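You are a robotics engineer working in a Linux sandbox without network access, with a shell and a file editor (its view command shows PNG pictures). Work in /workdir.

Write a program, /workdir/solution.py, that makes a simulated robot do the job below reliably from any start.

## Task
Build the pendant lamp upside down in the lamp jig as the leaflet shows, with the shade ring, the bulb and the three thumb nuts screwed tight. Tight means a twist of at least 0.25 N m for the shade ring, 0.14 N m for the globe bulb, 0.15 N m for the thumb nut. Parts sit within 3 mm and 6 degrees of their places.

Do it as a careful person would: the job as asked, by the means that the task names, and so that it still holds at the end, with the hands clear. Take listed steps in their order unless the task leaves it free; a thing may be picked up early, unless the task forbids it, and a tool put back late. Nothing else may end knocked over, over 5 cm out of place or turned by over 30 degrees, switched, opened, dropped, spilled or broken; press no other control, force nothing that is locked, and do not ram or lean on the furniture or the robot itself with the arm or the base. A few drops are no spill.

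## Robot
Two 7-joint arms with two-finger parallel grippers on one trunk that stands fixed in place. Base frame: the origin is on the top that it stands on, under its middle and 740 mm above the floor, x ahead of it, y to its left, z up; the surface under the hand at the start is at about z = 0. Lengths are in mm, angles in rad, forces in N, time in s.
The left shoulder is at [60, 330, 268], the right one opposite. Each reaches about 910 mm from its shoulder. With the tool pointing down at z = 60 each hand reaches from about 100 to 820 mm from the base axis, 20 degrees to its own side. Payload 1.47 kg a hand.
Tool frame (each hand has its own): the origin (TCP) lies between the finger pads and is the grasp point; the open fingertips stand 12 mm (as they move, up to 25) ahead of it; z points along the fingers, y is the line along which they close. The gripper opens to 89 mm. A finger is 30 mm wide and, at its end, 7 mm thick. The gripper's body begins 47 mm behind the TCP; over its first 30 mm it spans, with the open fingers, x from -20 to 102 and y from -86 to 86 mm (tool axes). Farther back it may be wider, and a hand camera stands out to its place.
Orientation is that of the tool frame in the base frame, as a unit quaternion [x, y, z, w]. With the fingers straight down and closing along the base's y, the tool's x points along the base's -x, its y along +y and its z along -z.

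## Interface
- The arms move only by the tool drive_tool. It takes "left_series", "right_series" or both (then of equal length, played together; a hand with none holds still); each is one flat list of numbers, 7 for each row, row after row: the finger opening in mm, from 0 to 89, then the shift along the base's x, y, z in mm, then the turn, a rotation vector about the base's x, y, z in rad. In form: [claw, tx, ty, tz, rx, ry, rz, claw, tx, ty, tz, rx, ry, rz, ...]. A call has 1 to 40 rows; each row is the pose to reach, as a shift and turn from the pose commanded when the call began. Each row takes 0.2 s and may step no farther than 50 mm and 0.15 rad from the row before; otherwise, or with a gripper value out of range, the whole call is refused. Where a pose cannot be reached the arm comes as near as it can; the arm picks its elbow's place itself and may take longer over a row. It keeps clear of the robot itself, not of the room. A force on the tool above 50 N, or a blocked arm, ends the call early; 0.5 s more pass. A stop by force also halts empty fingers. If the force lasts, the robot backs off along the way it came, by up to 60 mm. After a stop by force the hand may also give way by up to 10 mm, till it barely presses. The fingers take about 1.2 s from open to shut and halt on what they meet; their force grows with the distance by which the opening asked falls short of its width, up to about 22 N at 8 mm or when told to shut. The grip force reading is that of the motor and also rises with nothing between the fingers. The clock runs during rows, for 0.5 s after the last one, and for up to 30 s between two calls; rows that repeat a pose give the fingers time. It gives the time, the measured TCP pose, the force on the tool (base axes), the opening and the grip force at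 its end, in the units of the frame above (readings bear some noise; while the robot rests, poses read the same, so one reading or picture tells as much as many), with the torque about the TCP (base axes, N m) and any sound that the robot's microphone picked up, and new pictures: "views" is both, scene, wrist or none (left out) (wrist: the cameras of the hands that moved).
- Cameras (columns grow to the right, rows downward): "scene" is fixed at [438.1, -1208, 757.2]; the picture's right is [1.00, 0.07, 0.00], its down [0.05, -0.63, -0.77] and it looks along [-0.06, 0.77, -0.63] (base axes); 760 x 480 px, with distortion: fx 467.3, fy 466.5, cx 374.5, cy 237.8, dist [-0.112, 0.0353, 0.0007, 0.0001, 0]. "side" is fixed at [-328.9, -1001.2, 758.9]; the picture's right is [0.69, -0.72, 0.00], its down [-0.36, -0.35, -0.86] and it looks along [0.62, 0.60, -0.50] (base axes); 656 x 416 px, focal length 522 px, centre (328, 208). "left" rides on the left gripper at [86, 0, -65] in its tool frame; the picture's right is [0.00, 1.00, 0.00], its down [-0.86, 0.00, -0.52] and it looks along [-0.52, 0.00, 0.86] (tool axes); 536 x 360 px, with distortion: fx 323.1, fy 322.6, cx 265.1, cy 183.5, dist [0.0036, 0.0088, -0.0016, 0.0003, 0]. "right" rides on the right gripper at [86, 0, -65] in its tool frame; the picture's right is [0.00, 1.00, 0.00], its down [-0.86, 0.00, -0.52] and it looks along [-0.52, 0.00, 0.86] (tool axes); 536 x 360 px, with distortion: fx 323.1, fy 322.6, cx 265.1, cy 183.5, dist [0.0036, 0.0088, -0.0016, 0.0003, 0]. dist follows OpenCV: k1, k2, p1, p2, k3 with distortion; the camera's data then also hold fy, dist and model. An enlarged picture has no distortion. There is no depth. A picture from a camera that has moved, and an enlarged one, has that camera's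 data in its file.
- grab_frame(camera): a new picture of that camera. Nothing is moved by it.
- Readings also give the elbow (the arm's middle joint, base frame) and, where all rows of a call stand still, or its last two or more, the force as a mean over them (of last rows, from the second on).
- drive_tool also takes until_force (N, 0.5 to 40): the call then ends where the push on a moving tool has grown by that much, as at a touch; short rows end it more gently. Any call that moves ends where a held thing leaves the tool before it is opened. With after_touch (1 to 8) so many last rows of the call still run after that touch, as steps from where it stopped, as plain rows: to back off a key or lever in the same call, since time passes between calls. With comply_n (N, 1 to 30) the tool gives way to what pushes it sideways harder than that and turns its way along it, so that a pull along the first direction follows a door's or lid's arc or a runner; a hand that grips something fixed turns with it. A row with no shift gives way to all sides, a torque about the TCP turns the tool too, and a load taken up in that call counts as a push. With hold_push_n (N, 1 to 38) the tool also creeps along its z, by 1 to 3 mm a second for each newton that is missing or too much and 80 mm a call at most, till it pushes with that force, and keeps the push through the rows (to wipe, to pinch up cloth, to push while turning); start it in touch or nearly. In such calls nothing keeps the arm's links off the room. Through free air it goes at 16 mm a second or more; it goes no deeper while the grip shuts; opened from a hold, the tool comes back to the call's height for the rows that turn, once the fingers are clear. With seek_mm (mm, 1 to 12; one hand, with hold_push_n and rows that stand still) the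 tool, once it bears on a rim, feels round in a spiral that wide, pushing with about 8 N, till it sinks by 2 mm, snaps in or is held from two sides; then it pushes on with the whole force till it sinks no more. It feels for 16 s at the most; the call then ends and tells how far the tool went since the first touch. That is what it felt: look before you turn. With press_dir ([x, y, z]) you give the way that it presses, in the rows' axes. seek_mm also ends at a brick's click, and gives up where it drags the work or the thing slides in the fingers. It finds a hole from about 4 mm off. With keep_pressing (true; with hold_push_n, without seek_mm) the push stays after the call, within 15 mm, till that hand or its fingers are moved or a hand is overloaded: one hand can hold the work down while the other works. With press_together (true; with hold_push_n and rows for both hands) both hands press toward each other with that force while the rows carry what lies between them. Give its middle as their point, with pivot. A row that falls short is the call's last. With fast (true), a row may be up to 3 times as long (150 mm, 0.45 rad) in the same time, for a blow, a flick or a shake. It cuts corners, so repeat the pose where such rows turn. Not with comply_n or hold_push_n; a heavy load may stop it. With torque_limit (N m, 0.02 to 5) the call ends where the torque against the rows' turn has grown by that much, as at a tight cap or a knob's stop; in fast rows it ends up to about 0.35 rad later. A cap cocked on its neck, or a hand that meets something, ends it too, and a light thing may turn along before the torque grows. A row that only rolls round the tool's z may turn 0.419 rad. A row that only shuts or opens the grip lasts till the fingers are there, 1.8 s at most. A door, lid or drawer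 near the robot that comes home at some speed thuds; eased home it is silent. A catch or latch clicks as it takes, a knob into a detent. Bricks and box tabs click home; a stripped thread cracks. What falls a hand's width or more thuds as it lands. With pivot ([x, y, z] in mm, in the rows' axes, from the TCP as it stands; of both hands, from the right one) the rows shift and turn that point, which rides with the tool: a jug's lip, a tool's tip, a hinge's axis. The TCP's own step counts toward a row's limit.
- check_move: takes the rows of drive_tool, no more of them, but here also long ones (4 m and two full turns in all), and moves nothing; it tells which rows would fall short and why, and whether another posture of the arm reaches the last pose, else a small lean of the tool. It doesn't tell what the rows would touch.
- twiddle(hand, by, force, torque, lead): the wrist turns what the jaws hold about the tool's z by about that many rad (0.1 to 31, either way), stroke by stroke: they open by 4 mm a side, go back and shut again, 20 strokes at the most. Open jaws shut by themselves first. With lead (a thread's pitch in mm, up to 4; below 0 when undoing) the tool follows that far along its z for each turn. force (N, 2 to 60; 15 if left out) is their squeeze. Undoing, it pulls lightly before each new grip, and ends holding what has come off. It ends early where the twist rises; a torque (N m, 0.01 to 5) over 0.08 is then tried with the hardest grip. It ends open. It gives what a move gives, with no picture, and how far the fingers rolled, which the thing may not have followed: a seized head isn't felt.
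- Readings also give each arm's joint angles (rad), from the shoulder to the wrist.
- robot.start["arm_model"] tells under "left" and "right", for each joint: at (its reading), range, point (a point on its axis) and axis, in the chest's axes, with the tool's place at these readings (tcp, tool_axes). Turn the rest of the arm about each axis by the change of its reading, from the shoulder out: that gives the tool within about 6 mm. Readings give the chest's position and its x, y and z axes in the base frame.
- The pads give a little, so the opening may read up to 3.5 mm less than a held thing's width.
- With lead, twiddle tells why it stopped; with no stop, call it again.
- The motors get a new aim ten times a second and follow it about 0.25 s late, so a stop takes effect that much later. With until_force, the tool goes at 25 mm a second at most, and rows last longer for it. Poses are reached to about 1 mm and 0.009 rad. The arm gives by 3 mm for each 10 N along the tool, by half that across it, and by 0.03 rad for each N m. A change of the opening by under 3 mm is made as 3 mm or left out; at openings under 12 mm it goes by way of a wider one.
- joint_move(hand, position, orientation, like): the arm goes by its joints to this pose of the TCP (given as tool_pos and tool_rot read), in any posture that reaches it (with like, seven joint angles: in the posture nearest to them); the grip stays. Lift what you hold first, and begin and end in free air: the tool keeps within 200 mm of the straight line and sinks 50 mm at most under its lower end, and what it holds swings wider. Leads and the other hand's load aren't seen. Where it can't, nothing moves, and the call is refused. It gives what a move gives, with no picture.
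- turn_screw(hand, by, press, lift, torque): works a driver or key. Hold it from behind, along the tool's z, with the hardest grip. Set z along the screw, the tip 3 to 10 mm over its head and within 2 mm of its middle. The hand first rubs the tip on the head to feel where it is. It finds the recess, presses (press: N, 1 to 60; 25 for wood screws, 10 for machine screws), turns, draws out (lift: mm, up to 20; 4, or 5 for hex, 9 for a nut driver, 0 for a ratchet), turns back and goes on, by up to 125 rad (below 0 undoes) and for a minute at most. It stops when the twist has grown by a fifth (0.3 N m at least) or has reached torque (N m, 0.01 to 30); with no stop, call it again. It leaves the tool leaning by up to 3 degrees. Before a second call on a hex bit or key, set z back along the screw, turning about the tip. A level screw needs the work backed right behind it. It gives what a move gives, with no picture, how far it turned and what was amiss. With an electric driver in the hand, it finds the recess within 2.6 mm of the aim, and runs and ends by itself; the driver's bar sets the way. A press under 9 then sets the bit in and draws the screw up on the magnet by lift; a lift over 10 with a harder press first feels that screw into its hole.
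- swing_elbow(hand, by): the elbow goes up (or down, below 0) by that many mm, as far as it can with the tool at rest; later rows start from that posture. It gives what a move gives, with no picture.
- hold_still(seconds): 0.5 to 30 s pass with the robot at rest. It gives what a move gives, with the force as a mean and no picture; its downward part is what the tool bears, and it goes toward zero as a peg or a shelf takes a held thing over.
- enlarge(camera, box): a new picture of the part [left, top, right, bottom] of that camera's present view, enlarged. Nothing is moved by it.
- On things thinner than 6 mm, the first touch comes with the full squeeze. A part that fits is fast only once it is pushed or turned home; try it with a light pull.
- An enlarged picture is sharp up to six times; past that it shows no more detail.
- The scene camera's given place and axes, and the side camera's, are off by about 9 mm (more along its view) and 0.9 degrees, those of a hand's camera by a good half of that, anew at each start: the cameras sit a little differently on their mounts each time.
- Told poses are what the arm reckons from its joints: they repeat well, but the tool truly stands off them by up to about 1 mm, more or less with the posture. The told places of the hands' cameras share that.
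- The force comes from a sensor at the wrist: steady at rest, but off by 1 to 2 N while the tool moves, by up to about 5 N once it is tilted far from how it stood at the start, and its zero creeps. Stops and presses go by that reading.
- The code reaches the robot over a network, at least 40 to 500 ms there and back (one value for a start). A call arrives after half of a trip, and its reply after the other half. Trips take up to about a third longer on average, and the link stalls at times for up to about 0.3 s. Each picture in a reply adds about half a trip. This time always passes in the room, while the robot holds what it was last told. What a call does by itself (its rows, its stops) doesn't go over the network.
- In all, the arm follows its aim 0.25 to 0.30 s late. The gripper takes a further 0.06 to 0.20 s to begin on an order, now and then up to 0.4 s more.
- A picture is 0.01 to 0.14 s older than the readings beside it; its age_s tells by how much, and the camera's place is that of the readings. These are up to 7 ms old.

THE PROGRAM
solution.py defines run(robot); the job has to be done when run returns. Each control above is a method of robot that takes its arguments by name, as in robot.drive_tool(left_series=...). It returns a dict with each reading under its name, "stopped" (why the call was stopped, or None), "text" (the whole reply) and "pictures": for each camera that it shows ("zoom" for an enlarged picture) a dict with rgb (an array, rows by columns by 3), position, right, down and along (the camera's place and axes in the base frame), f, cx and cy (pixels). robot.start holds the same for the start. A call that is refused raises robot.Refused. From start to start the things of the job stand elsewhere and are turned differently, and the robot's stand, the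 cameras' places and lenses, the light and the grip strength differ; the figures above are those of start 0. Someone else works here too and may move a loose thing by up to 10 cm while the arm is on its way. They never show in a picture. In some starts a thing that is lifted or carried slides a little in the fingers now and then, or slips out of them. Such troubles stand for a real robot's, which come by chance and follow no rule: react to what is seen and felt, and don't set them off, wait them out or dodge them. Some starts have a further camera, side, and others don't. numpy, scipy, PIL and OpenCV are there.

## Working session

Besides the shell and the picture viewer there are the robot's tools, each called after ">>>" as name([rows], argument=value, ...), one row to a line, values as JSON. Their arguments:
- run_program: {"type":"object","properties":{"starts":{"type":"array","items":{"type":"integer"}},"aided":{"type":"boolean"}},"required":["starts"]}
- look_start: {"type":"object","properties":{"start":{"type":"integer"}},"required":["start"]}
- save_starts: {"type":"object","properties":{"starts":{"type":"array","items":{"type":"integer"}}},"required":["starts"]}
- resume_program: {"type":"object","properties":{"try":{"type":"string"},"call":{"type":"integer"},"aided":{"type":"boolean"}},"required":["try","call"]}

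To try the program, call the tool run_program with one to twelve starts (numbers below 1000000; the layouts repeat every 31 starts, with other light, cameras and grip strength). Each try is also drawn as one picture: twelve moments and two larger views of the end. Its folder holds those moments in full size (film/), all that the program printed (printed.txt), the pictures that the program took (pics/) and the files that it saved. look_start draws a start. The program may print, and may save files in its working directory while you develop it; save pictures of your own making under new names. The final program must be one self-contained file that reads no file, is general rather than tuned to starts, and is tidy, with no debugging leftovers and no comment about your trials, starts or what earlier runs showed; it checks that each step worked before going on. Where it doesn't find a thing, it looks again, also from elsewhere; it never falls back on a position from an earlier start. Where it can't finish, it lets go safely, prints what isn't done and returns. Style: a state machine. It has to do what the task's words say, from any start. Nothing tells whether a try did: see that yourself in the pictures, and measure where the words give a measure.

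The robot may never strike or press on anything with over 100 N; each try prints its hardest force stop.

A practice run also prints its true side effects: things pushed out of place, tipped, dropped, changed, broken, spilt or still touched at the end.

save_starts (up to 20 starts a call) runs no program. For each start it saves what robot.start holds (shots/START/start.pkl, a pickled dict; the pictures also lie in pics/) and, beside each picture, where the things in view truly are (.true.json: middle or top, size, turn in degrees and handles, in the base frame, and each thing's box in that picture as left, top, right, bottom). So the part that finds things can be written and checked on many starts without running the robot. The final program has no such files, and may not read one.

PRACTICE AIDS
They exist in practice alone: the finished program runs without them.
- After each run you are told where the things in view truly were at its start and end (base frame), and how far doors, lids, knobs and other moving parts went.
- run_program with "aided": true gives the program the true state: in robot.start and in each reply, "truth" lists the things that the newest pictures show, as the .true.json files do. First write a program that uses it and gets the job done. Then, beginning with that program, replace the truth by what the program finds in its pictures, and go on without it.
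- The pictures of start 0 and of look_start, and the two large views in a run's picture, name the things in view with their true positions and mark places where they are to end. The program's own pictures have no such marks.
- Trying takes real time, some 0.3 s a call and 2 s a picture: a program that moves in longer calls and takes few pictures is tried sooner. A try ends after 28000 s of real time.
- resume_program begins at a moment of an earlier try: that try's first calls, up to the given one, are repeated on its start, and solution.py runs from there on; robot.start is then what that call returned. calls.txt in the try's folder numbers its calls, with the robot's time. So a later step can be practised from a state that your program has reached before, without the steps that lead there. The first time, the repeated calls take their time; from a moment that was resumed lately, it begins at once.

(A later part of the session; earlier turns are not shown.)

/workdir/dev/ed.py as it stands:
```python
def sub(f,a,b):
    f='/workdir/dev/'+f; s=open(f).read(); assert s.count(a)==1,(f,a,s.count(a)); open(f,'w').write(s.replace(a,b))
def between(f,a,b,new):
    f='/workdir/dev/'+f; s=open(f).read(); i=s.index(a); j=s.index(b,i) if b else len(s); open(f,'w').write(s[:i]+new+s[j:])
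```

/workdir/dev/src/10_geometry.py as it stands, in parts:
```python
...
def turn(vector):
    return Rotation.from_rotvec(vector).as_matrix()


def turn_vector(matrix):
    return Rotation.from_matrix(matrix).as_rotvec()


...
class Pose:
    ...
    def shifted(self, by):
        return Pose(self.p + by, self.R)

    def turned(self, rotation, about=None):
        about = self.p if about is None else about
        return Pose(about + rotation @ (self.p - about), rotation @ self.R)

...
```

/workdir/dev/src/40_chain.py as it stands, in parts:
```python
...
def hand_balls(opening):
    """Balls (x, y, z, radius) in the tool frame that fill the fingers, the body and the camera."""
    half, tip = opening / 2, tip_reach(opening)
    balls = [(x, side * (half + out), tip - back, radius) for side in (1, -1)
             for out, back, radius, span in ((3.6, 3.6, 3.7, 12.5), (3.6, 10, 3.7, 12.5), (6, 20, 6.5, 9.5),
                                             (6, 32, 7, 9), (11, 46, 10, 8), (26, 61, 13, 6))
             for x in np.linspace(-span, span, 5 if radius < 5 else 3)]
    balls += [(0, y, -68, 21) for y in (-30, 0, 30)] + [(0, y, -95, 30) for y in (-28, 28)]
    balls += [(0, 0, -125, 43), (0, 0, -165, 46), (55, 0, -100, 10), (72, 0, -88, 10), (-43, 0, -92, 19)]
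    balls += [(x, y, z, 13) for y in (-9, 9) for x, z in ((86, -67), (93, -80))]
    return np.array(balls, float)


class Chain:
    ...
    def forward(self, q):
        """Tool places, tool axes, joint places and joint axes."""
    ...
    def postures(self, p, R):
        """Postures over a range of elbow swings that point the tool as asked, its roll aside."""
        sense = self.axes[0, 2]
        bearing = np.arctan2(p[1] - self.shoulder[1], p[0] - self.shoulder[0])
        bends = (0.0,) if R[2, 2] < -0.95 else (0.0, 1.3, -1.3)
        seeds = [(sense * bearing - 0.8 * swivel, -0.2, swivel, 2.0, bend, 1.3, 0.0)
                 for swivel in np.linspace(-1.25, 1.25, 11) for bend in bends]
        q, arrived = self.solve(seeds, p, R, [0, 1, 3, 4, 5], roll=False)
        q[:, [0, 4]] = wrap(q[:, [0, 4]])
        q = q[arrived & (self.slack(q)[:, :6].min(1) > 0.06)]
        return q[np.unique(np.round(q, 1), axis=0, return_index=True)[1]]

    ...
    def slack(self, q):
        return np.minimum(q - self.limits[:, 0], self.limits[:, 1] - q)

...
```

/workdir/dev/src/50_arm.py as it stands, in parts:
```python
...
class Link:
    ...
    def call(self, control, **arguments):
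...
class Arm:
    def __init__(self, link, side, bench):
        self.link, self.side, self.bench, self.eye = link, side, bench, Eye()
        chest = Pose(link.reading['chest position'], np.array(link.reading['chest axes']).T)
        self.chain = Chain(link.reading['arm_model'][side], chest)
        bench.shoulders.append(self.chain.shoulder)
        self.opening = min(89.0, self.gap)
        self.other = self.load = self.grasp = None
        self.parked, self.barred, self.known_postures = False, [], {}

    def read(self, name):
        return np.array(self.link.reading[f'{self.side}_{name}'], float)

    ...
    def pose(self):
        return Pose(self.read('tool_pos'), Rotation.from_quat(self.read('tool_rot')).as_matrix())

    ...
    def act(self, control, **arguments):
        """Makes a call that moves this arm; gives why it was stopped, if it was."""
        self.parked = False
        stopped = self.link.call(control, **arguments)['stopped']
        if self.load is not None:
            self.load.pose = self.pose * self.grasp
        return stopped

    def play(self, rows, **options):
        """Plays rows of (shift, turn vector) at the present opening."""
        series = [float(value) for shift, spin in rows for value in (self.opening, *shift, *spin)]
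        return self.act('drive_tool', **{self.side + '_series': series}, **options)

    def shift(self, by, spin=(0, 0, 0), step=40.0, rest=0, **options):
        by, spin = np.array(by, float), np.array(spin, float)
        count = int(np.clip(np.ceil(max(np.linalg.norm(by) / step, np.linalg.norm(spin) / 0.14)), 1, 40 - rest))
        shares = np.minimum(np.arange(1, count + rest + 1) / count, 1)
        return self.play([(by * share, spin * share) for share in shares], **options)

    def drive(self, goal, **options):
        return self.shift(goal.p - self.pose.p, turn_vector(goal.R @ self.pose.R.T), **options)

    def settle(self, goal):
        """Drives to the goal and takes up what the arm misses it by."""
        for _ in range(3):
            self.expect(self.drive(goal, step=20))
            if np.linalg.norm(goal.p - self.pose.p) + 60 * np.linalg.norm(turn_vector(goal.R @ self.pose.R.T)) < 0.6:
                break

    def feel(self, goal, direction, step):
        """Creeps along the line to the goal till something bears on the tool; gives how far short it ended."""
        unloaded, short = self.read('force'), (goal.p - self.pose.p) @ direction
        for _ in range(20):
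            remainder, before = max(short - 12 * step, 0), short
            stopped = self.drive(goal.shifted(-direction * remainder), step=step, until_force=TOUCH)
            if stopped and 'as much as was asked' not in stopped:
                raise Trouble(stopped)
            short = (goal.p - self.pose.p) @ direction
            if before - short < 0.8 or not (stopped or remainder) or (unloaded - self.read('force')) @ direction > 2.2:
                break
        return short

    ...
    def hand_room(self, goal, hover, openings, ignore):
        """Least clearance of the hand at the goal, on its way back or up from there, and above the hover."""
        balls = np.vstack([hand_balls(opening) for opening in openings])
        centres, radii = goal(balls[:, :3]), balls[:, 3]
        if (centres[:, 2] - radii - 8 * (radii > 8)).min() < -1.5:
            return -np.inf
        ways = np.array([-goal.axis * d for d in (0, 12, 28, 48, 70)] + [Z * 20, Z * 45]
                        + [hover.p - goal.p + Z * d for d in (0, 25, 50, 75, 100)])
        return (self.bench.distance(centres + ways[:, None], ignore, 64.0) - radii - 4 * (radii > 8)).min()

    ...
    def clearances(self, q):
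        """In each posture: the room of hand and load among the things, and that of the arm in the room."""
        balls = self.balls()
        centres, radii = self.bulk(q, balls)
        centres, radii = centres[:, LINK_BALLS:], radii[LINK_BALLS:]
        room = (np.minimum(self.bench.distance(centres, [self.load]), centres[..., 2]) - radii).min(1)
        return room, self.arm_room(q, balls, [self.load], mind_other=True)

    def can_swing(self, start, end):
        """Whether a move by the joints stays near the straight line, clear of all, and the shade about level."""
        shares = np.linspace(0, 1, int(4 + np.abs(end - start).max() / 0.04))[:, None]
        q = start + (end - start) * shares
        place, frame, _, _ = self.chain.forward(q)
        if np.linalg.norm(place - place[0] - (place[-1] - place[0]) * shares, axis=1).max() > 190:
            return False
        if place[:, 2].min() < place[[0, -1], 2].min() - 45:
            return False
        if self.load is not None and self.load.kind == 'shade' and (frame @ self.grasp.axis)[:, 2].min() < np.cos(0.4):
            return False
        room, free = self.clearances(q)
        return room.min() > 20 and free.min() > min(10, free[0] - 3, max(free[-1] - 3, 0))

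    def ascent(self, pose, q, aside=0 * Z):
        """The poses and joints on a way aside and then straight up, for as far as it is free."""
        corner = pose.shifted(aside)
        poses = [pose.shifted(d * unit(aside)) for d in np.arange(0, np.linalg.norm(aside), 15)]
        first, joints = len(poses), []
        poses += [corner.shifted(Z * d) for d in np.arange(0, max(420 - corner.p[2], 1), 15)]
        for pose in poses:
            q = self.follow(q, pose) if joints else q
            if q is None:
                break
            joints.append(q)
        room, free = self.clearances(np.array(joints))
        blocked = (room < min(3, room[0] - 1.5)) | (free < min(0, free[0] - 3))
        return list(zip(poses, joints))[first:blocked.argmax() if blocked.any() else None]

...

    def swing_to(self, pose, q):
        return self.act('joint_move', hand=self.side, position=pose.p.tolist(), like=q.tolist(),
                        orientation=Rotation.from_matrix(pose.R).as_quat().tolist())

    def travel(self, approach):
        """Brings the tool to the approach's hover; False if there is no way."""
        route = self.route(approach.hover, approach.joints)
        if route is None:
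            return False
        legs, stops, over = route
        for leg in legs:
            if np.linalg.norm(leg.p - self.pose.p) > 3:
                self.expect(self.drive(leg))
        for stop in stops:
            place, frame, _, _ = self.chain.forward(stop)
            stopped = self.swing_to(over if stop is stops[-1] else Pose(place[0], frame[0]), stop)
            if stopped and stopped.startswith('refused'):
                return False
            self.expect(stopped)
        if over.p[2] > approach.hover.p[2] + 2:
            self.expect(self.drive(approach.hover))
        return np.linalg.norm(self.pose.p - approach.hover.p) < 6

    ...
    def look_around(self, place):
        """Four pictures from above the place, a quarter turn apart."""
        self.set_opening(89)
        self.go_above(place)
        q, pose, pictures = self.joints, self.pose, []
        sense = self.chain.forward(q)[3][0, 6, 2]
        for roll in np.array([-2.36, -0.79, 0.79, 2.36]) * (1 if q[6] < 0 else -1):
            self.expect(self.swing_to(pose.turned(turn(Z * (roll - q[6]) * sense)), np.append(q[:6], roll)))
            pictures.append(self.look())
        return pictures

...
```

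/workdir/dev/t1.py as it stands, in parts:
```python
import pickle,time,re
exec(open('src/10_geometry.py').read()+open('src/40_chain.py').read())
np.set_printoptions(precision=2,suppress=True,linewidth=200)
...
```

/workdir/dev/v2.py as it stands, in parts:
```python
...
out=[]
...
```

```bash
cd /workdir && cp -r dev/src dev/src_ctx6 && cd dev && cat > /tmp/ed1.py <<'EOF'
exec(open('/workdir/dev/ed.py').read())
f='src/40_chain.py'
sub(f,"""    balls += [(0, y, -68, 21) for y in (-30, 0, 30)]""","""    balls += [(x, side * (half + out), tip - 0.5, 0) for x, side, out in product((-15, 15), (1, -1), (0, 6.5))]
    balls += [(0, y, -68, 21) for y in (-30, 0, 30)]""")
sub(f,"""        q = q[arrived & (self.slack(q)[:, :6].min(1) > 0.06)]""","""        q = q[arrived & (self.slack(q)[:, :6].min(1) > 0.06) & (q[:, 1] > -1.0) & (q[:, 3] < 2.85)]""")
f='src/50_arm.py'
sub(f,"""        self.opening = min(89.0, self.gap)
""","""        self.opening, self.steady = min(89.0, self.gap), self.pose
""")
sub(f,"""        stopped = self.link.call(control, **arguments)['stopped']
        if self.load""","""        stopped = self.link.call(control, **arguments)['stopped']
        self.steady = self.pose
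        if self.load""")
between(f,"    def play(self, rows","    def feel(self, goal",'''    def shift(self, by, spin=(0, 0, 0), step=40.0, rest=0, **options):
        """Moves in a straight line at the present opening. The tool ends a little off what it is told, each time
        otherwise; the steady pose, from which further moves are reckoned, evens that out."""
        by, spin, start = np.array(by, float), np.array(spin, float), self.steady
        count = int(np.clip(np.ceil(max(np.linalg.norm(by) / step, np.linalg.norm(spin) / 0.14)), 1, 40 - rest))
        shares = np.minimum(np.arange(1, count + rest + 1) / count, 1)
        series = [float(value) for share in shares for value in (self.opening, *(by * share), *(spin * share))]
        stopped = self.act('drive_tool', **{self.side + '_series': series}, **options)
        share = np.clip((self.pose.p - start.p) @ by / (by @ by + 1e-9), 0, 1) if stopped else 1
        told = start.turned(turn(spin * share)).shifted(by * share)
        miss, twist = self.pose.p - told.p, turn_vector(self.pose.R @ told.R.T)
        if np.linalg.norm(miss) < 1.5 and np.linalg.norm(twist) < 0.015:
            self.steady = told.turned(turn(0.3 * twist)).shifted(0.3 * miss)
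        return stopped

    def drive(self, goal, **options):
        return self.shift(goal.p - self.steady.p, turn_vector(goal.R @ self.steady.R.T), **options)

''')
sub(f,""".min() < -1.5:
            return -np.inf""",""".min() < -1.0:
            return -np.inf""")
between(f,"    def can_swing(self","    def ascent(self",'''    def pieces(self, start, end):
        """Postures that cut a move by the joints into pieces so short that the robot makes no detour in them."""
        strides = [1.5] * 6 + [7.0] if self.load is None else [0.8] * 6 + [1.2]
        return np.linspace(start, end, 1 + int(np.ceil((np.abs(end - start) / strides).max() + 1e-6)))

    def can_swing(self, start, end):
        """Whether a move by the joints keeps near straight lines, clear of all, and the shade about level."""
        stops = self.pieces(start, end)
        q = np.linspace(stops[:-1], stops[1:], int(3 + np.abs(stops[1] - start).max() / 0.04))
        place, frame, _, _ = self.chain.forward(q.reshape(-1, 7))
        place = place.reshape(len(q), -1, 3)
        chords = np.linspace(place[0], place[-1], len(q))
        if np.linalg.norm(place - chords, axis=-1).max() > 190 or (place - place[[0, -1]].min(0))[..., 2].min() < -45:
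            return False
        if self.load is not None and self.load.kind == 'shade' and (frame @ self.grasp.axis)[:, 2].min() < np.cos(0.4):
            return False
        room, free = self.clearances(q.reshape(-1, 7))
        return room.min() > 20 and free.min() > min(10, free[0] - 3, max(free[-1] - 3, 0))

''')
between(f,"    def swing_to(self","    def travel(self",'''    def swing_to(self, q, pose=None):
        """Goes by the joints to this posture, and there to just this pose; gives why it was stopped, if it was."""
        stops = self.pieces(self.joints, q)[1:]
        poses = [Pose(place, frame) for place, frame in zip(*self.chain.forward(stops)[:2])]
        for stop, goal in zip(stops, [*poses[:-1], pose or poses[-1]]):
            stopped = self.act('joint_move', hand=self.side, position=goal.p.tolist(), like=stop.tolist(),
                               orientation=Rotation.from_matrix(goal.R).as_quat().tolist())
            if stopped:
                return stopped
        return None

''')
sub(f,"""            place, frame, _, _ = self.chain.forward(stop)
            stopped = self.swing_to(over if stop is stops[-1] else Pose(place[0], frame[0]), stop)
""","""            stopped = self.swing_to(stop, over if stop is stops[-1] else None)
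""")
sub(f,"self.swing_to(pose.turned(turn(Z * (roll - q[6]) * sense)), np.append(q[:6], roll))","self.swing_to(np.append(q[:6], roll), pose.turned(turn(Z * (roll - q[6]) * sense)))")
EOF
python3 /tmp/ed1.py && cat ed.py && sed -n 60,100p src/50_arm.py; grep -n "PRETURN" -A22 ../runs/030_start*/log.txt | cut -c1-230 | head -120
```

```text
def sub(f,a,b):
    f='/workdir/dev/'+f; s=open(f).read(); assert s.count(a)==1,(f,a,s.count(a)); open(f,'w').write(s.replace(a,b))
def between(f,a,b,new):
    f='/workdir/dev/'+f; s=open(f).read(); i=s.index(a); j=s.index(b,i) if b else len(s); open(f,'w').write(s[:i]+new+s[j:])
    @property
    def gap(self):
        return float(self.read('finger_gap'))

    def look(self):
        reply = self.link.call('grab_frame', camera=self.side)
        self.expect(reply.get('stopped'))
        return Picture(reply['pictures'][self.side], self.pose.p, self.gap, self.eye)

    # -- straight moves

    def expect(self, stopped):
        """Raises unless the call ran to its end."""
        if stopped:
            raise Trouble(stopped)

    def act(self, control, **arguments):
        """Makes a call that moves this arm; gives why it was stopped, if it was."""
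        self.parked = False
        stopped = self.link.call(control, **arguments)['stopped']
        self.steady = self.pose
        if self.load is not None:
            self.load.pose = self.pose * self.grasp
        return stopped

    def shift(self, by, spin=(0, 0, 0), step=40.0, rest=0, **options):
        """Moves in a straight line at the present opening. The tool ends a little off what it is told, each time
        otherwise; the steady pose, from which further moves are reckoned, evens that out."""
        by, spin, start = np.array(by, float), np.array(spin, float), self.steady
        count = int(np.clip(np.ceil(max(np.linalg.norm(by) / step, np.linalg.norm(spin) / 0.14)), 1, 40 - rest))
        shares = np.minimum(np.arange(1, count + rest + 1) / count, 1)
        series = [float(value) for share in shares for value in (self.opening, *(by * share), *(spin * share))]
        stopped = self.act('drive_tool', **{self.side + '_series': series}, **options)
        share = np.clip((self.pose.p - start.p) @ by / (by @ by + 1e-9), 0, 1) if stopped else 1
        told = start.turned(turn(spin * share)).shifted(by * share)
        miss, twist = self.pose.p - told.p, turn_vector(self.pose.R @ told.R.T)
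        if np.linalg.norm(miss) < 1.5 and np.linalg.norm(twist) < 0.015:
            self.steady = told.turned(turn(0.3 * twist)).shifted(0.3 * miss)
        return stopped

    def drive(self, goal, **options):
../runs/030_start17/log.txt:493:   PRETURN
../runs/030_start17/log.txt-494-  #376 752.0 driveF r p[400.3,-130.4,177.3] F[-0.2,-0.7,-0.3] M[0.07,-0.09,0.08] g46.0 stopped in row 3 (right hand): TOUCH
../runs/030_start17/log.txt-495-  #377 753.7 drive r p[400.2,-130.4,177.2] F[-0.5,-0.8,0.2] M[0.12,-0.06,0.07] g55.6 
../runs/030_start17/log.txt-496-  #378 755.5 drive r p[369.7,-125.7,250.7] F[-0.3,-0.7,0.1] M[0.1,-0.04,0.06] g55.6 
../runs/030_start17/log.txt-497-   height bulb 90.8
../runs/030_start17/log.txt-498-CHECK t=755.5 real=4361 
../runs/030_start17/log.txt-499-  #379 757.0 joint r p[407.1,-131.1,279.6] F[-0.2,-0.6,-0.1] M[0.1,-0.03,0.01] g55.6 
../runs/030_start17/log.txt-500-   seat22@380 (0.53, 67) moved [-0.3 -0.1  0.7] socket [ 404.1 -131.3   13.7] tilt 0.0 ERR [-0.9 -0.3 -1.3] yawerr -1 truetilt 0 yaw 89.1
../runs/030_start17/log.txt-501-   fit45@380 (0.63, 96) 0.61 moved [ 0.2 -1.1  1. ] bulb [ 404.4 -132.4  105.5] tilt 0.8 ERR [-0.4 -0.9 -0.5] truetilt 0 
../runs/030_start17/log.txt-502-   height bulb 91.8
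../runs/030_start17/log.txt-503-SCREW t=757.0 real=4370 
../runs/030_start17/log.txt-504-  #381 758.9 drive r p[406.8,-131.3,279.4] F[-0.3,-0.5,-0.3] M[0.09,-0.04,0.02] g59.6 
../runs/030_start17/log.txt-505-  #382 760.1 drive r p[404.4,-131.1,226.3] F[0.0,-0.7,-0.2] M[0.11,-0.01,0.01] g59.6 
../runs/030_start17/log.txt-506-  #383 763.5 driveF r p[403.4,-131.8,178.0] F[-0.4,-0.4,-0.1] M[0.07,-0.05,0.01] g59.6 
../runs/030_start17/log.txt-507-  #384 764.5 driveF r p[404.0,-131.0,176.8] F[-0.4,-0.6,-0.8] M[0.11,-0.04,0.01] g59.6 
../runs/030_start17/log.txt-508-  #385 765.5 drive r p[403.9,-130.8,176.9] F[-0.1,-0.8,-0.4] M[0.13,-0.01,0.01] g59.6 
../runs/030_start17/log.txt-509-  #386 766.5 drive r p[404.5,-132.1,177.0] F[0.0,-0.9,-0.3] M[0.14,0.01,0.01] g59.6 
../runs/030_start17/log.txt-510-  #387 767.5 drive r p[404.0,-131.0,175.6] F[-0.1,-0.7,-0.4] M[0.11,-0.01,0.02] g59.6 
../runs/030_start17/log.txt-511-  #388 844.0 twidd r p[404.8,-131.2,166.5] F[-0.2,-0.9,-0.2] M[0.14,-0.03,0.02] g68.8 fingers rolled: 18.919 / strokes: 8 / stopped: the twist at the wrist rose to the torque asked for
../runs/030_start17/log.txt-512-  #389 845.6 drive r p[404.8,-131.2,166.4] F[-0.1,-1.0,-0.2] M[0.15,-0.02,0.02] g57.6 
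../runs/030_start17/log.txt-513-  #390 847.2 drive r p[403.6,-130.7,247.0] F[-0.2,-0.8,-0.5] M[0.13,-0.03,0.02] g57.6 
../runs/030_start17/log.txt-514-CHECK t=847.2 real=4862 
../runs/030_start17/log.txt-515-   seat23@391 (0.53, 55) moved [0.7 0.2 0.4] socket [ 405.2 -131.    13.3] tilt 0.0 ERR [ 0.2 -0.  -1.7] yawerr -2 truetilt 0 yaw 89.1
--
../runs/030_start26/log.txt:564:   PRETURN
../runs/030_start26/log.txt-565-  #421 779.3 driveF l p[397.9,318.1,177.8] F[0.7,1.8,-3.7] M[0.31,0.12,0.05] g46.0 
../runs/030_start26/log.txt-566-  #422 780.7 drive l p[398.2,317.5,178.5] F[0.6,-0.9,-0.1] M[0.09,0.05,0.04] g55.6 
../runs/030_start26/log.txt-567-  #423 782.1 drive l p[366.4,319.4,252.0] F[0.5,-1.0,-0.3] M[0.1,0.03,0.06] g55.6 
../runs/030_start26/log.txt-568-   height bulb 90.1
../runs/030_start26/log.txt-569-CHECK t=782.1 real=4249 
../runs/030_start26/log.txt-570-  #424 783.6 joint l p[405.0,317.9,280.3] F[0.5,-0.6,-0.3] M[0.06,0.05,-0.02] g55.6 
../runs/030_start26/log.txt-571-   seat22@425 (0.51, 58) moved [-0.3 -0.3  0.3] socket [405.1 319.4  15.2] tilt 0.0 ERR [0.1 0.4 0.2] yawerr 1 truetilt 0 yaw 91.0
../runs/030_start26/log.txt-572-   fit40@425 (0.59, 100) 0.56 moved [ 0.9 -0.1  0.8] bulb [406.  319.3 106.1] tilt 0.3 ERR [0.8 0.1 1.1] truetilt 0 
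../runs/030_start26/log.txt-573-   height bulb 90.9
../runs/030_start26/log.txt-574-SCREW t=783.6 real=4254 
../runs/030_start26/log.txt-575-  #426 785.0 drive l p[405.0,317.9,280.2] F[0.4,-0.8,-0.3] M[0.08,0.04,-0.02] g59.5 
../runs/030_start26/log.txt-576-  #427 786.0 drive l p[405.0,318.8,227.4] F[0.5,-0.7,-0.3] M[0.08,0.04,-0.02] g59.5 
../runs/030_start26/log.txt-577-  #428 789.2 driveF l p[404.6,319.6,179.5] F[0.6,-0.5,-0.1] M[0.04,0.06,-0.01] g59.5 
../runs/030_start26/log.txt-578-  #429 790.0 driveF l p[405.6,319.2,177.8] F[0.5,-0.6,-0.2] M[0.07,0.06,-0.01] g59.5 
../runs/030_start26/log.txt-579-  #430 790.8 drive l p[404.7,319.7,176.4] F[0.2,-0.6,-0.2] M[0.06,0.01,-0.01] g59.5 
../runs/030_start26/log.txt-580-  #431 791.6 drive l p[404.9,319.5,177.8] F[0.4,-0.7,-0.3] M[0.06,0.04,-0.01] g59.5 
../runs/030_start26/log.txt-581-  #432 792.4 drive l p[405.0,319.4,177.8] F[0.4,-0.5,-0.4] M[0.04,0.04,-0.01] g59.5 
../runs/030_start26/log.txt-582-  #433 858.4 twidd l p[406.0,319.7,169.6] F[0.2,-0.9,-0.5] M[0.09,0.0,0.0] g67.6 fingers rolled: 15.882 / strokes: 6
../runs/030_start26/log.txt-583-  #434 859.8 drive l p[406.2,319.4,170.6] F[0.2,-0.8,-0.5] M[0.08,0.02,0.01] g57.6 
../runs/030_start26/log.txt-584-  #435 862.0 drive l p[406.7,320.3,249.5] F[0.3,-0.7,-0.3] M[0.07,0.04,-0.01] g57.6 
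../runs/030_start26/log.txt-585-CHECK t=862.0 real=4672 
../runs/030_start26/log.txt-586-   seat23@436 (0.5, 52) moved [ 0.3 -0.8  0.3] socket [405.6 318.8  15.2] tilt 0.0 ERR [ 0.6 -1.2  0.2] yawerr 4 truetilt 0 yaw 91.0
--
../runs/030_start4/log.txt:672:   PRETURN
../runs/030_start4/log.txt-673-  #516 1109.5 driveF l p[413.2,262.9,176.7] F[1.6,1.1,-0.9] M[-0.17,0.03,0.09] g45.5 
../runs/030_start4/log.txt-674-  #517 1111.3 drive l p[413.2,262.9,176.7] F[0.6,1.5,-0.7] M[-0.16,0.11,0.1] g55.7 
../runs/030_start4/log.txt-675-  #518 1113.0 drive l p[446.2,238.3,244.9] F[0.4,1.4,-0.7] M[-0.15,0.1,0.09] g55.7 
../runs/030_start4/log.txt-676-   height bulb 90.5
../runs/030_start4/log.txt-677-CHECK t=1113.0 real=5746 
../runs/030_start4/log.txt-678-  #519 1114.9 joint l p[405.6,268.7,280.5] F[0.1,-0.3,-0.2] M[0.06,0.01,-0.01] g55.7 
../runs/030_start4/log.txt-679-   seat25@520 (0.52, 46) moved [1.3 0.5 0.1] socket [405.6 269.9  15.5] tilt 0.0 ERR [0.6 0.9 0.5] yawerr -1 truetilt 0 yaw -90.8
../runs/030_start4/log.txt-680-   fit54@520 (0.61, 107) 0.55 moved [-0.6 -0.2 -0.2] bulb [405.  269.7 105.8] tilt 0.5 ERR [ 0.1  0.3 -0.2] truetilt 0 
../runs/030_start4/log.txt-681-   height bulb 90.3
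../runs/030_start4/log.txt-682-SCREW t=1114.9 real=5753 
../runs/030_start4/log.txt-683-  #521 1117.1 drive l p[405.9,268.5,280.6] F[0.0,-0.3,-0.2] M[0.05,-0.01,-0.01] g59.7 
../runs/030_start4/log.txt-684-  #522 1118.4 drive l p[405.5,270.2,226.4] F[-0.1,-0.2,-0.3] M[0.03,-0.03,0.0] g59.7 
../runs/030_start4/log.txt-685-  #523 1121.9 driveF l p[405.7,270.1,178.9] F[0.2,-0.2,0.0] M[0.03,0.01,0.0] g59.7 
../runs/030_start4/log.txt-686-  #524 1123.1 driveF l p[405.3,269.1,177.0] F[-0.1,-0.4,-0.2] M[0.07,-0.02,0.0] g59.7 
../runs/030_start4/log.txt-687-  #525 1124.3 drive l p[406.1,270.1,177.0] F[0.0,-0.3,0.0] M[0.04,-0.01,-0.01] g59.7 
../runs/030_start4/log.txt-688-  #526 1125.4 drive l p[405.4,270.6,177.0] F[0.3,-0.4,0.0] M[0.05,0.02,-0.01] g59.7 
../runs/030_start4/log.txt-689-  #527 1126.5 drive l p[405.8,268.9,177.0] F[0.2,-0.1,0.0] M[0.02,0.02,-0.01] g59.7 
../runs/030_start4/log.txt-690-  #528 1202.4 twidd l p[404.6,270.3,167.4] F[0.2,-0.1,-0.4] M[0.02,0.02,-0.01] g68.7 fingers rolled: 17.977 / strokes: 8 / stopped: the twist at the wrist rose to the torque asked for
../runs/030_start4/log.txt-691-  #529 1204.1 drive l p[404.6,270.3,167.4] F[0.0,-0.3,-0.3] M[0.04,-0.01,-0.01] g57.7 
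../runs/030_start4/log.txt-692-  #530 1205.8 drive l p[405.4,269.3,248.0] F[-0.1,-0.3,-0.4] M[0.05,-0.02,-0.01] g57.7 
../runs/030_start4/log.txt-693-CHECK t=1205.8 real=6153 
../runs/030_start4/log.txt-694-   seat26@531 (0.58, 57) moved [-0.8  0.6  0.6] socket [403.5 270.1  15.9] tilt 0.0 ERR [-0.5  0.1  0.9] yawerr -1 truetilt 0 yaw -90.8
--
../runs/030_start9/log.txt:484:   PRETURN
../runs/030_start9/log.txt-485-  #369 686.5 driveF r p[414.0,-130.1,176.4] F[-0.4,1.7,-1.1] M[0.14,0.06,-0.03] g46.1 
../runs/030_start9/log.txt-486-  #370 687.7 drive r p[413.7,-130.6,176.3] F[-0.2,-0.1,-0.5] M[0.01,0.04,-0.02] g56.3 
../runs/030_start9/log.txt-487-  #371 689.1 drive r p[454.3,-127.6,244.2] F[-0.2,-0.1,-0.7] M[0.01,0.05,-0.02] g56.3 
../runs/030_start9/log.txt-488-   height bulb 90.5
../runs/030_start9/log.txt-489-CHECK t=689.1 real=4004 
../runs/030_start9/log.txt-490-  #372 690.7 joint r p[408.4,-130.8,279.6] F[0.1,-0.1,-0.6] M[0.02,0.01,0.0] g56.3 
../runs/030_start9/log.txt-491-   seat21@373 (0.57, 67) moved [ 0.5 -0.2  0.5] socket [ 405.7 -129.7   15.3] tilt 0.0 ERR [0.7 1.3 0.3] yawerr -6 truetilt 0 yaw 83.5
../runs/030_start9/log.txt-492-   fit45@373 (0.59, 101) 0.6 moved [-1.2  1.   0.2] bulb [ 404.5 -128.7  106. ] tilt 1.7 ERR [-0.   1.1 -0.1] truetilt 0 
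../runs/030_start9/log.txt-493-   height bulb 90.7
../runs/030_start9/log.txt-494-SCREW t=690.7 real=4012 
../runs/030_start9/log.txt-495-  #374 691.9 drive r p[408.7,-130.8,279.5] F[0.0,-0.1,-0.7] M[0.02,-0.01,0.0] g59.2 
../runs/030_start9/log.txt-496-  #375 693.1 drive r p[405.5,-129.8,226.9] F[0.2,0.0,-0.4] M[0.01,0.01,0.0] g59.2 
../runs/030_start9/log.txt-497-  #376 696.2 driveF r p[406.0,-129.3,179.3] F[-0.1,0.1,-0.5] M[-0.01,-0.03,-0.01] g59.2 
../runs/030_start9/log.txt-498-  #377 697.0 driveF r p[405.3,-129.7,177.1] F[-0.1,-0.1,-0.5] M[0.02,-0.02,-0.01] g59.2 
../runs/030_start9/log.txt-499-  #378 697.8 drive r p[406.0,-129.4,177.1] F[-0.1,-0.1,-0.7] M[0.02,-0.03,-0.01] g59.2 
../runs/030_start9/log.txt-500-  #379 698.6 drive r p[405.6,-130.8,177.3] F[0.2,0.0,-0.6] M[0.0,0.03,0.0] g59.2 
../runs/030_start9/log.txt-501-  #380 699.3 drive r p[406.1,-129.4,177.1] F[-0.1,0.0,-0.7] M[0.01,-0.03,0.01] g59.2 
../runs/030_start9/log.txt-502-  #381 766.7 twidd r p[405.8,-130.7,169.0] F[-0.1,0.2,-1.0] M[-0.02,-0.04,0.0] g69.7 fingers rolled: 18.151 / strokes: 7
../runs/030_start9/log.txt-503-  #382 768.1 drive r p[405.8,-130.7,169.0] F[-0.1,0.1,-1.0] M[-0.02,-0.04,0.0] g57.6 
../runs/030_start9/log.txt-504-  #383 769.4 drive r p[405.4,-130.7,250.0] F[0.5,-0.1,-0.7] M[0.02,0.06,0.01] g57.6 
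../runs/030_start9/log.txt-505-CHECK t=769.4 real=4436 
../runs/030_start9/log.txt-506-   seat22@384 (0.54, 49) moved [ 0.1 -1.   0.1] socket [ 405.3 -130.6   14.9] tilt 0.0 ERR [ 0.3 -0.6 -0.1] yawerr -4 truetilt 0 yaw 83.5
```

```bash
cd /workdir && for s in 8 19; do echo == $s; awk '/APPROACH.*bulb/{f=1} f' runs/030_start$s/log.txt | grep -E "height bulb|fit.* bulb|twidd|SCREW|CHECK|>>|lower" | cut -c1-220; done; grep -h "twidd" runs/030_start*/log.txt | cut -c1-200 | awk '{print $2,$5,$6,$9,$10,$11,$12,$13,$14,$15,$16,$17,$18,$19,$20,$21,$22,$23,$24,$25,$26}' | head -60
```

```text
== 8
   fit33@365 (0.38, 140) 0.38 moved [ 2.3  0.  -4.8] bulb [ 413.5 -131.4  168.7] tilt 7.1 ERR [1.3 0.6 0.4] truetilt 8 
   fit34@367 (0.35, 139) 0.35 moved [-0.1 -0.  -0.1] bulb [ 403.9 -130.9  139.9] tilt 0.3 ERR [ 1.   0.2 -2.1] truetilt 0 
   fit35@370 (0.47, 139) 0.46 moved [0.1 0.  0.2] bulb [ 404.7 -130.9  114. ] tilt 0.3 ERR [ 0.9  0.1 -1. ] truetilt 1 
   lower 98.0 [0. 0. 0.] 0 height 98.4 ok
   fit36@372 (0.45, 126) 0.45 moved [-0.2 -0.   0.1] bulb [ 405.  -130.5  106.8] tilt 0.7 ERR [ 1.  -0.  -1.2] truetilt 1 
   lower 91 [0. 0. 0.] 0 height 91.2 ok
   height bulb 91.2
CHECK t=777.1 real=4417 
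   fit37@376 (0.61, 105) 0.61 moved [ 1.3 -0.7 -2.2] bulb [ 404.8 -130.8  105.3] tilt 0.3 ERR [-0.3 -0.6 -0.7] truetilt 0 
   height bulb 89.0
SCREW t=778.5 real=4424 
  #384 865.4 twidd r p[405.5,-130.7,166.3] F[-0.1,0.9,0.4] M[-0.14,0.0,0.02] g69.5 fingers rolled: 18.553 / strokes: 8 / stopped: the twist at the wrist rose to the torque asked for
CHECK t=868.5 real=4913 
   fit38@387 (0.59, 115) 0.62 moved [ 1.1  1.  -1.7] bulb [ 406.9 -129.1   94.6] tilt 2.4 ERR [ 0.6  0.6 -0.4] truetilt 0 
   height bulb 78.3
SCREW t=868.5 real=4916 
  #393 889.5 twidd r p[406.2,-129.8,165.6] F[-0.3,0.7,0.3] M[-0.11,-0.03,0.02] g67.2 fingers rolled: 0.035 / strokes: 2 / stopped: the twist at the wrist rose to the torque asked for
CHECK t=892.6 real=5041 
   fit39@396 (0.64, 93) 0.63 moved [-0.2  0.4 -1. ] bulb [ 403.7 -130.6   94.9] tilt 0.7 ERR [ 0.2 -0.4 -0.1] truetilt 0 
   height bulb 79.0
   lower 90.0 [0. 0. 0.] 0.0 height 91.7 ok
   lower 77.0 [0. 0. 0.] 0.0 height 82.6 ok
CHECK t=932.2 real=5279 
>> The guard stands too high.
   lower 90.0 [0. 0. 0.] 0.0 height 91.6 ok
   lower 77.0 [0. 0. 0.] 0.0 height 82.4 ok
CHECK t=968.5 real=5535 
>> Not done: nut, nut, nut.
== 19
   fit37@452 (0.32, 140) 0.3 moved [-2.  -0.2 -1. ] bulb [ 404.4 -129.8  171.1] tilt 2.5 ERR [-1.4 -0.3  0.1] truetilt 1 
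   fit38@454 (0.32, 137) 0.34 moved [ 0.7  0.2 -0.4] bulb [ 404.3 -129.6  138.8] tilt 0.7 ERR [-1.3 -0.3 -0.2] truetilt 3 
   fit39@459 (0.46, 140) 0.46 moved [ 2.9 -0.  -0.2] bulb [ 402.  -129.4  114.3] tilt 4.4 ERR [0.2 0.5 0.2] truetilt 3 
   lower 98.0 [0. 0. 0.] 0 height 98.0 ok
   fit40@461 (0.37, 120) 0.37 moved [-0.3 -0.  -0.1] bulb [ 404.5 -129.5  107.3] tilt 0.8 ERR [ 0.9  0.5 -0.7] truetilt 2 
   lower 91 [0. 0. 0.] 0 height 91.0 ok
   height bulb 91.0
CHECK t=887.4 real=4762 
   fit41@465 (0.61, 103) 0.61 moved [ 0.7 -1.2 -0.2] bulb [ 404.1 -130.9  106. ] tilt 1.1 ERR [-0.9 -0.1 -0. ] truetilt 0 
   height bulb 90.8
SCREW t=888.7 real=4767 
  #472 971.1 twidd r p[405.2,-130.2,167.3] F[-0.5,0.3,-0.1] M[-0.04,-0.08,0.0] g69.1 fingers rolled: 18.57 / strokes: 8 / stopped: the twist at the wrist rose to the torque asked for
CHECK t=973.8 real=5207 
   fit42@475 (0.65, 91) 0.6 moved [-0.6 -0.9 -0.8] bulb [ 405.2 -130.2   95.4] tilt 0.5 ERR [0.4 0.1 0.4] truetilt 0 
   height bulb 80.3
SCREW t=973.8 real=5209 
  #482 994.0 twidd r p[406.0,-130.2,167.1] F[-0.3,0.5,0.2] M[-0.06,-0.03,0.0] g68.9 fingers rolled: 0.017 / strokes: 2 / stopped: the twist at the wrist rose to the torque asked for
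CHECK t=996.6 real=5337 
   fit43@485 (0.63, 94) 0.64 moved [-1.1  0.  -0.3] bulb [ 404.3 -130.    95.3] tilt 0.9 ERR [-0.1  0.8  0.3] truetilt 0 
   height bulb 80.4
   lower 90.0 [0. 0. 0.] 0.0 height 90.9 ok
   lower 77.0 [0. 0. 0.] 0.0 height 81.6 ok
CHECK t=1031.7 real=5500 
>> The guard stands too high.
   lower 90.0 [0. 0. 0.] 0.0 height 90.3 ok
   lower 77.0 [0. 0. 0.] 0.0 height 81.4 ok
CHECK t=1062.5 real=5603 
>> The guard stands too high.
   lower 90.0 [0. 0. 0.] 0.0 height 90.1 ok
   lower 77.0 [0. 0. 0.] 0.0 height 81.4 ok
CHECK t=1093.3 real=5731 
>> The guard stands too high.
   lower 90.0 [0. 0. 0.] 0.0 height 91.3 ok
   lower 77.0 [0. 0. 0.] 0.0 height 81.5 ok
CHECK t=1125.7 real=5891 
>> The guard stands too high.
   lower 90.0 [0. 0. 0.] 0.0 height 90.3 ok
   lower 77.0 [0. 0. 0.] 0.0 height 81.4 ok
CHECK t=1157.2 real=6039 
>> The guard stands too high.
   lower 90.0 [0. 0. 0.] 0.0 height 91.9 ok
   lower 77.0 [0. 0. 0.] 0.0 height 81.5 ok
CHECK t=1189.7 real=6246 
>> The guard stands too high.
   lower 90.0 [0. 0. 0.] 0.0 height 90.6 ok
   lower 77.0 [0. 0. 0.] 0.0 height 81.6 ok
CHECK t=1221.4 real=6385 
>> The guard stands too high.
   lower 90.0 [0. 0. 0.] 0.0 height 90.1 ok
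   lower 77.0 [0. 0. 0.] 0.0 height 81.8 ok
CHECK t=1253.0 real=6530 
>> The guard stands too high.
   lower 90.0 [0. 0. 0.] 0.0 height 90.0 ok
   lower 77.0 [0. 0. 0.] 0.0 height 81.3 ok
CHECK t=1287.3 real=6718 
>> The guard stands too high.
   lower 90.0 [0. 0. 0.] 0.0 height 90.2 ok
   lower 77.0 [0. 0. 0.] 0.0 height 81.8 ok
CHECK t=1321.5 real=6930 
>> The guard stands too high.
   lower 90.0 [0. 0. 0.] 0.0 height 91.3 ok
   lower 77.0 [0. 0. 0.] 0.0 height 81.4 ok
CHECK t=1355.3 real=7134 
>> The guard stands too high.
   lower 90.0 [0. 0. 0.] 0.0 height 90.7 ok
   lower 77.0 [0. 0. 0.] 0.0 height 81.6 ok
CHECK t=1388.3 real=7316 
>> The guard stands too high.
   lower 90.0 [0. 0. 0.] 0.0 height 91.6 ok
   lower 77.0 [0. 0. 0.] 0.0 height 81.5 ok
CHECK t=1421.8 real=7536 
>> The guard stands too high.
   lower 90.0 [0. 0. 0.] 0.0 height 91.1 ok
   lower 77.0 [0. 0. 0.] 0.0 height 82.0 ok
CHECK t=1453.4 real=7703 
>> The guard stands too high.
   lower 90.0 [0. 0. 0.] 0.0 height 89.9 ok
   lower 77.0 [0. 0. 0.] 0.0 height 81.6 ok
CHECK t=1486.3 real=7871 
>> The guard stands too high.
   lower 90.0 [0. 0. 0.] 0.0 height 90.6 ok
   lower 77.0 [0. 0. 0.] 0.0 height 81.6 ok
CHECK t=1517.8 real=8039 
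>> The guard stands too high.
   lower 90.0 [0. 0. 0.] 0.0 height 90.8 ok
   lower 77.0 [0. 0. 0.] 0.0 height 81.6 ok
CHECK t=1551.2 real=8220 
>> The guard stands too high.
   lower 90.0 [0. 0. 0.] 0.0 height 89.7 ok
   lower 77.0 [0. 0. 0.] 0.0 height 81.8 ok
CHECK t=1583.5 real=8350 
>> The guard stands too high.
   lower 90.0 [0. 0. 0.] 0.0 height 90.7 ok
   lower 77.0 [0. 0. 0.] 0.0 height 81.6 ok
CHECK t=1615.1 real=8476 
>> The guard stands too high.
>> Not done: guard, nut, nut, nut.
1011.4 p[404.8,-129.8,126.7] F[-1.5,1.1,-0.7] fingers rolled: 18.151 / strokes: 7            
1044.6 p[404.4,-130.0,124.2] F[-1.2,1.2,-0.8] fingers rolled: 0.803 / strokes: 2 / stopped: the twist at the wrist rose to the torque asked
1068.5 p[405.3,-130.3,125.6] F[-1.7,1.1,-0.3] fingers rolled: 0.122 / strokes: 2 / stopped: the twist at the wrist rose to the torque asked
624.3 p[403.9,-131.3,126.0] F[-0.2,-0.5,-0.3] fingers rolled: 18.151 / strokes: 7            
656.2 p[404.9,-130.2,123.9] F[0.1,-0.3,0.0] fingers rolled: 0.716 / strokes: 2 / stopped: the twist at the wrist rose to the torque asked
679.9 p[403.9,-131.4,124.7] F[-0.3,-0.1,-0.1] fingers rolled: 0.035 / strokes: 2 / stopped: the twist at the wrist rose to the torque asked
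741.3 p[404.6,-131.1,125.9] F[-0.9,-0.4,-0.1] fingers rolled: 16.755 / strokes: 6            
775.0 p[404.6,-130.6,124.3] F[-0.6,-0.3,0.1] fingers rolled: 2.391 / strokes: 3 / stopped: the twist at the wrist rose to the torque asked
799.6 p[403.8,-130.3,125.3] F[-0.9,-0.3,-0.1] fingers rolled: 0.122 / strokes: 2 / stopped: the twist at the wrist rose to the torque asked
679.4 p[404.6,-130.9,126.8] F[-0.4,-0.6,0.0] fingers rolled: 18.605 / strokes: 8 / stopped: the twist at the wrist rose to the torque asked
704.1 p[404.1,-129.9,124.2] F[-0.4,-0.5,0.0] fingers rolled: 0.035 / strokes: 2 / stopped: the twist at the wrist rose to the torque asked
844.0 p[404.8,-131.2,166.5] F[-0.2,-0.9,-0.2] fingers rolled: 18.919 / strokes: 8 / stopped: the twist at the wrist rose to the torque asked
867.5 p[404.9,-131.3,166.2] F[0.0,-0.8,-0.2] fingers rolled: 0.017 / strokes: 2 / stopped: the twist at the wrist rose to the torque asked
763.1 p[405.1,-130.0,127.5] F[-0.6,0.1,-0.5] fingers rolled: 19.007 / strokes: 8 / stopped: the twist at the wrist rose to the torque asked
782.6 p[404.8,-129.1,125.4] F[-0.8,-0.1,-0.8] fingers rolled: 0.14 / strokes: 2 / stopped: the twist at the wrist rose to the torque asked
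971.1 p[405.2,-130.2,167.3] F[-0.5,0.3,-0.1] fingers rolled: 18.57 / strokes: 8 / stopped: the twist at the wrist rose to the torque asked
994.0 p[406.0,-130.2,167.1] F[-0.3,0.5,0.2] fingers rolled: 0.017 / strokes: 2 / stopped: the twist at the wrist rose to the torque asked
516.4 p[405.1,319.2,125.5] F[0.5,-0.3,-0.2] fingers rolled: 16.93 / strokes: 6            
549.1 p[405.0,319.6,125.2] F[0.4,-0.5,-0.1] fingers rolled: 2.147 / strokes: 3 / stopped: the twist at the wrist rose to the torque asked
570.6 p[405.1,319.3,125.3] F[0.6,-0.5,-0.1] fingers rolled: 0.017 / strokes: 2 / stopped: the twist at the wrist rose to the torque asked
858.4 p[406.0,319.7,169.6] F[0.2,-0.9,-0.5] fingers rolled: 15.882 / strokes: 6            
897.1 p[405.6,320.1,166.7] F[0.4,-0.8,-0.2] fingers rolled: 2.339 / strokes: 3 / stopped: the twist at the wrist rose to the torque asked
920.6 p[405.7,319.7,166.3] F[0.3,-0.7,-0.4] fingers rolled: 0.017 / strokes: 2 / stopped: the twist at the wrist rose to the torque asked
803.4 p[405.3,269.5,127.6] F[0.2,0.0,-0.2] fingers rolled: 18.151 / strokes: 7            
839.6 p[405.2,269.5,123.6] F[0.1,-0.1,-0.1] fingers rolled: 0.716 / strokes: 2 / stopped: the twist at the wrist rose to the torque asked
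866.9 p[404.8,269.3,123.8] F[0.2,-0.1,-0.1] fingers rolled: 0.017 / strokes: 2 / stopped: the twist at the wrist rose to the torque asked
1202.4 p[404.6,270.3,167.4] F[0.2,-0.1,-0.4] fingers rolled: 17.977 / strokes: 8 / stopped: the twist at the wrist rose to the torque asked
1228.8 p[403.8,270.1,167.6] F[0.0,-0.2,-0.1] fingers rolled: 0.017 / strokes: 2 / stopped: the twist at the wrist rose to the torque asked
682.5 p[404.9,-129.7,127.9] F[-0.2,0.5,-0.5] fingers rolled: 18.954 / strokes: 8 / stopped: the twist at the wrist rose to the torque asked
705.7 p[404.6,-129.9,124.1] F[-0.3,0.3,-0.6] fingers rolled: 0.017 / strokes: 2 / stopped: the twist at the wrist rose to the torque asked
627.1 p[405.0,-130.3,124.5] F[-0.4,0.3,-0.1] fingers rolled: 18.85 / strokes: 8 / stopped: the twist at the wrist rose to the torque asked
652.1 p[404.9,-130.6,124.7] F[-0.2,0.0,0.0] fingers rolled: 0.122 / strokes: 2 / stopped: the twist at the wrist rose to the torque asked
865.4 p[405.5,-130.7,166.3] F[-0.1,0.9,0.4] fingers rolled: 18.553 / strokes: 8 / stopped: the twist at the wrist rose to the torque asked
889.5 p[406.2,-129.8,165.6] F[-0.3,0.7,0.3] fingers rolled: 0.035 / strokes: 2 / stopped: the twist at the wrist rose to the torque asked
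570.2 p[404.9,-129.9,125.5] F[-0.1,0.1,-0.8] fingers rolled: 17.453 / strokes: 7            
601.5 p[404.1,-130.1,124.4] F[-0.1,0.3,-0.8] fingers rolled: 1.588 / strokes: 3 / stopped: the twist at the wrist rose to the torque asked
621.0 p[405.1,-131.3,124.9] F[0.0,0.2,-0.7] fingers rolled: 0.017 / strokes: 2 / stopped: the twist at the wrist rose to the torque asked
766.7 p[405.8,-130.7,169.0] F[-0.1,0.2,-1.0] fingers rolled: 18.151 / strokes: 7            
800.3 p[404.9,-128.8,165.8] F[0.1,0.0,-1.1] fingers rolled: 0.541 / strokes: 2 / stopped: the twist at the wrist rose to the torque asked
823.5 p[405.3,-127.8,166.4] F[-0.1,0.0,-1.0] fingers rolled: 0.035 / strokes: 2 / stopped: the twist at the wrist rose to the torque asked
```

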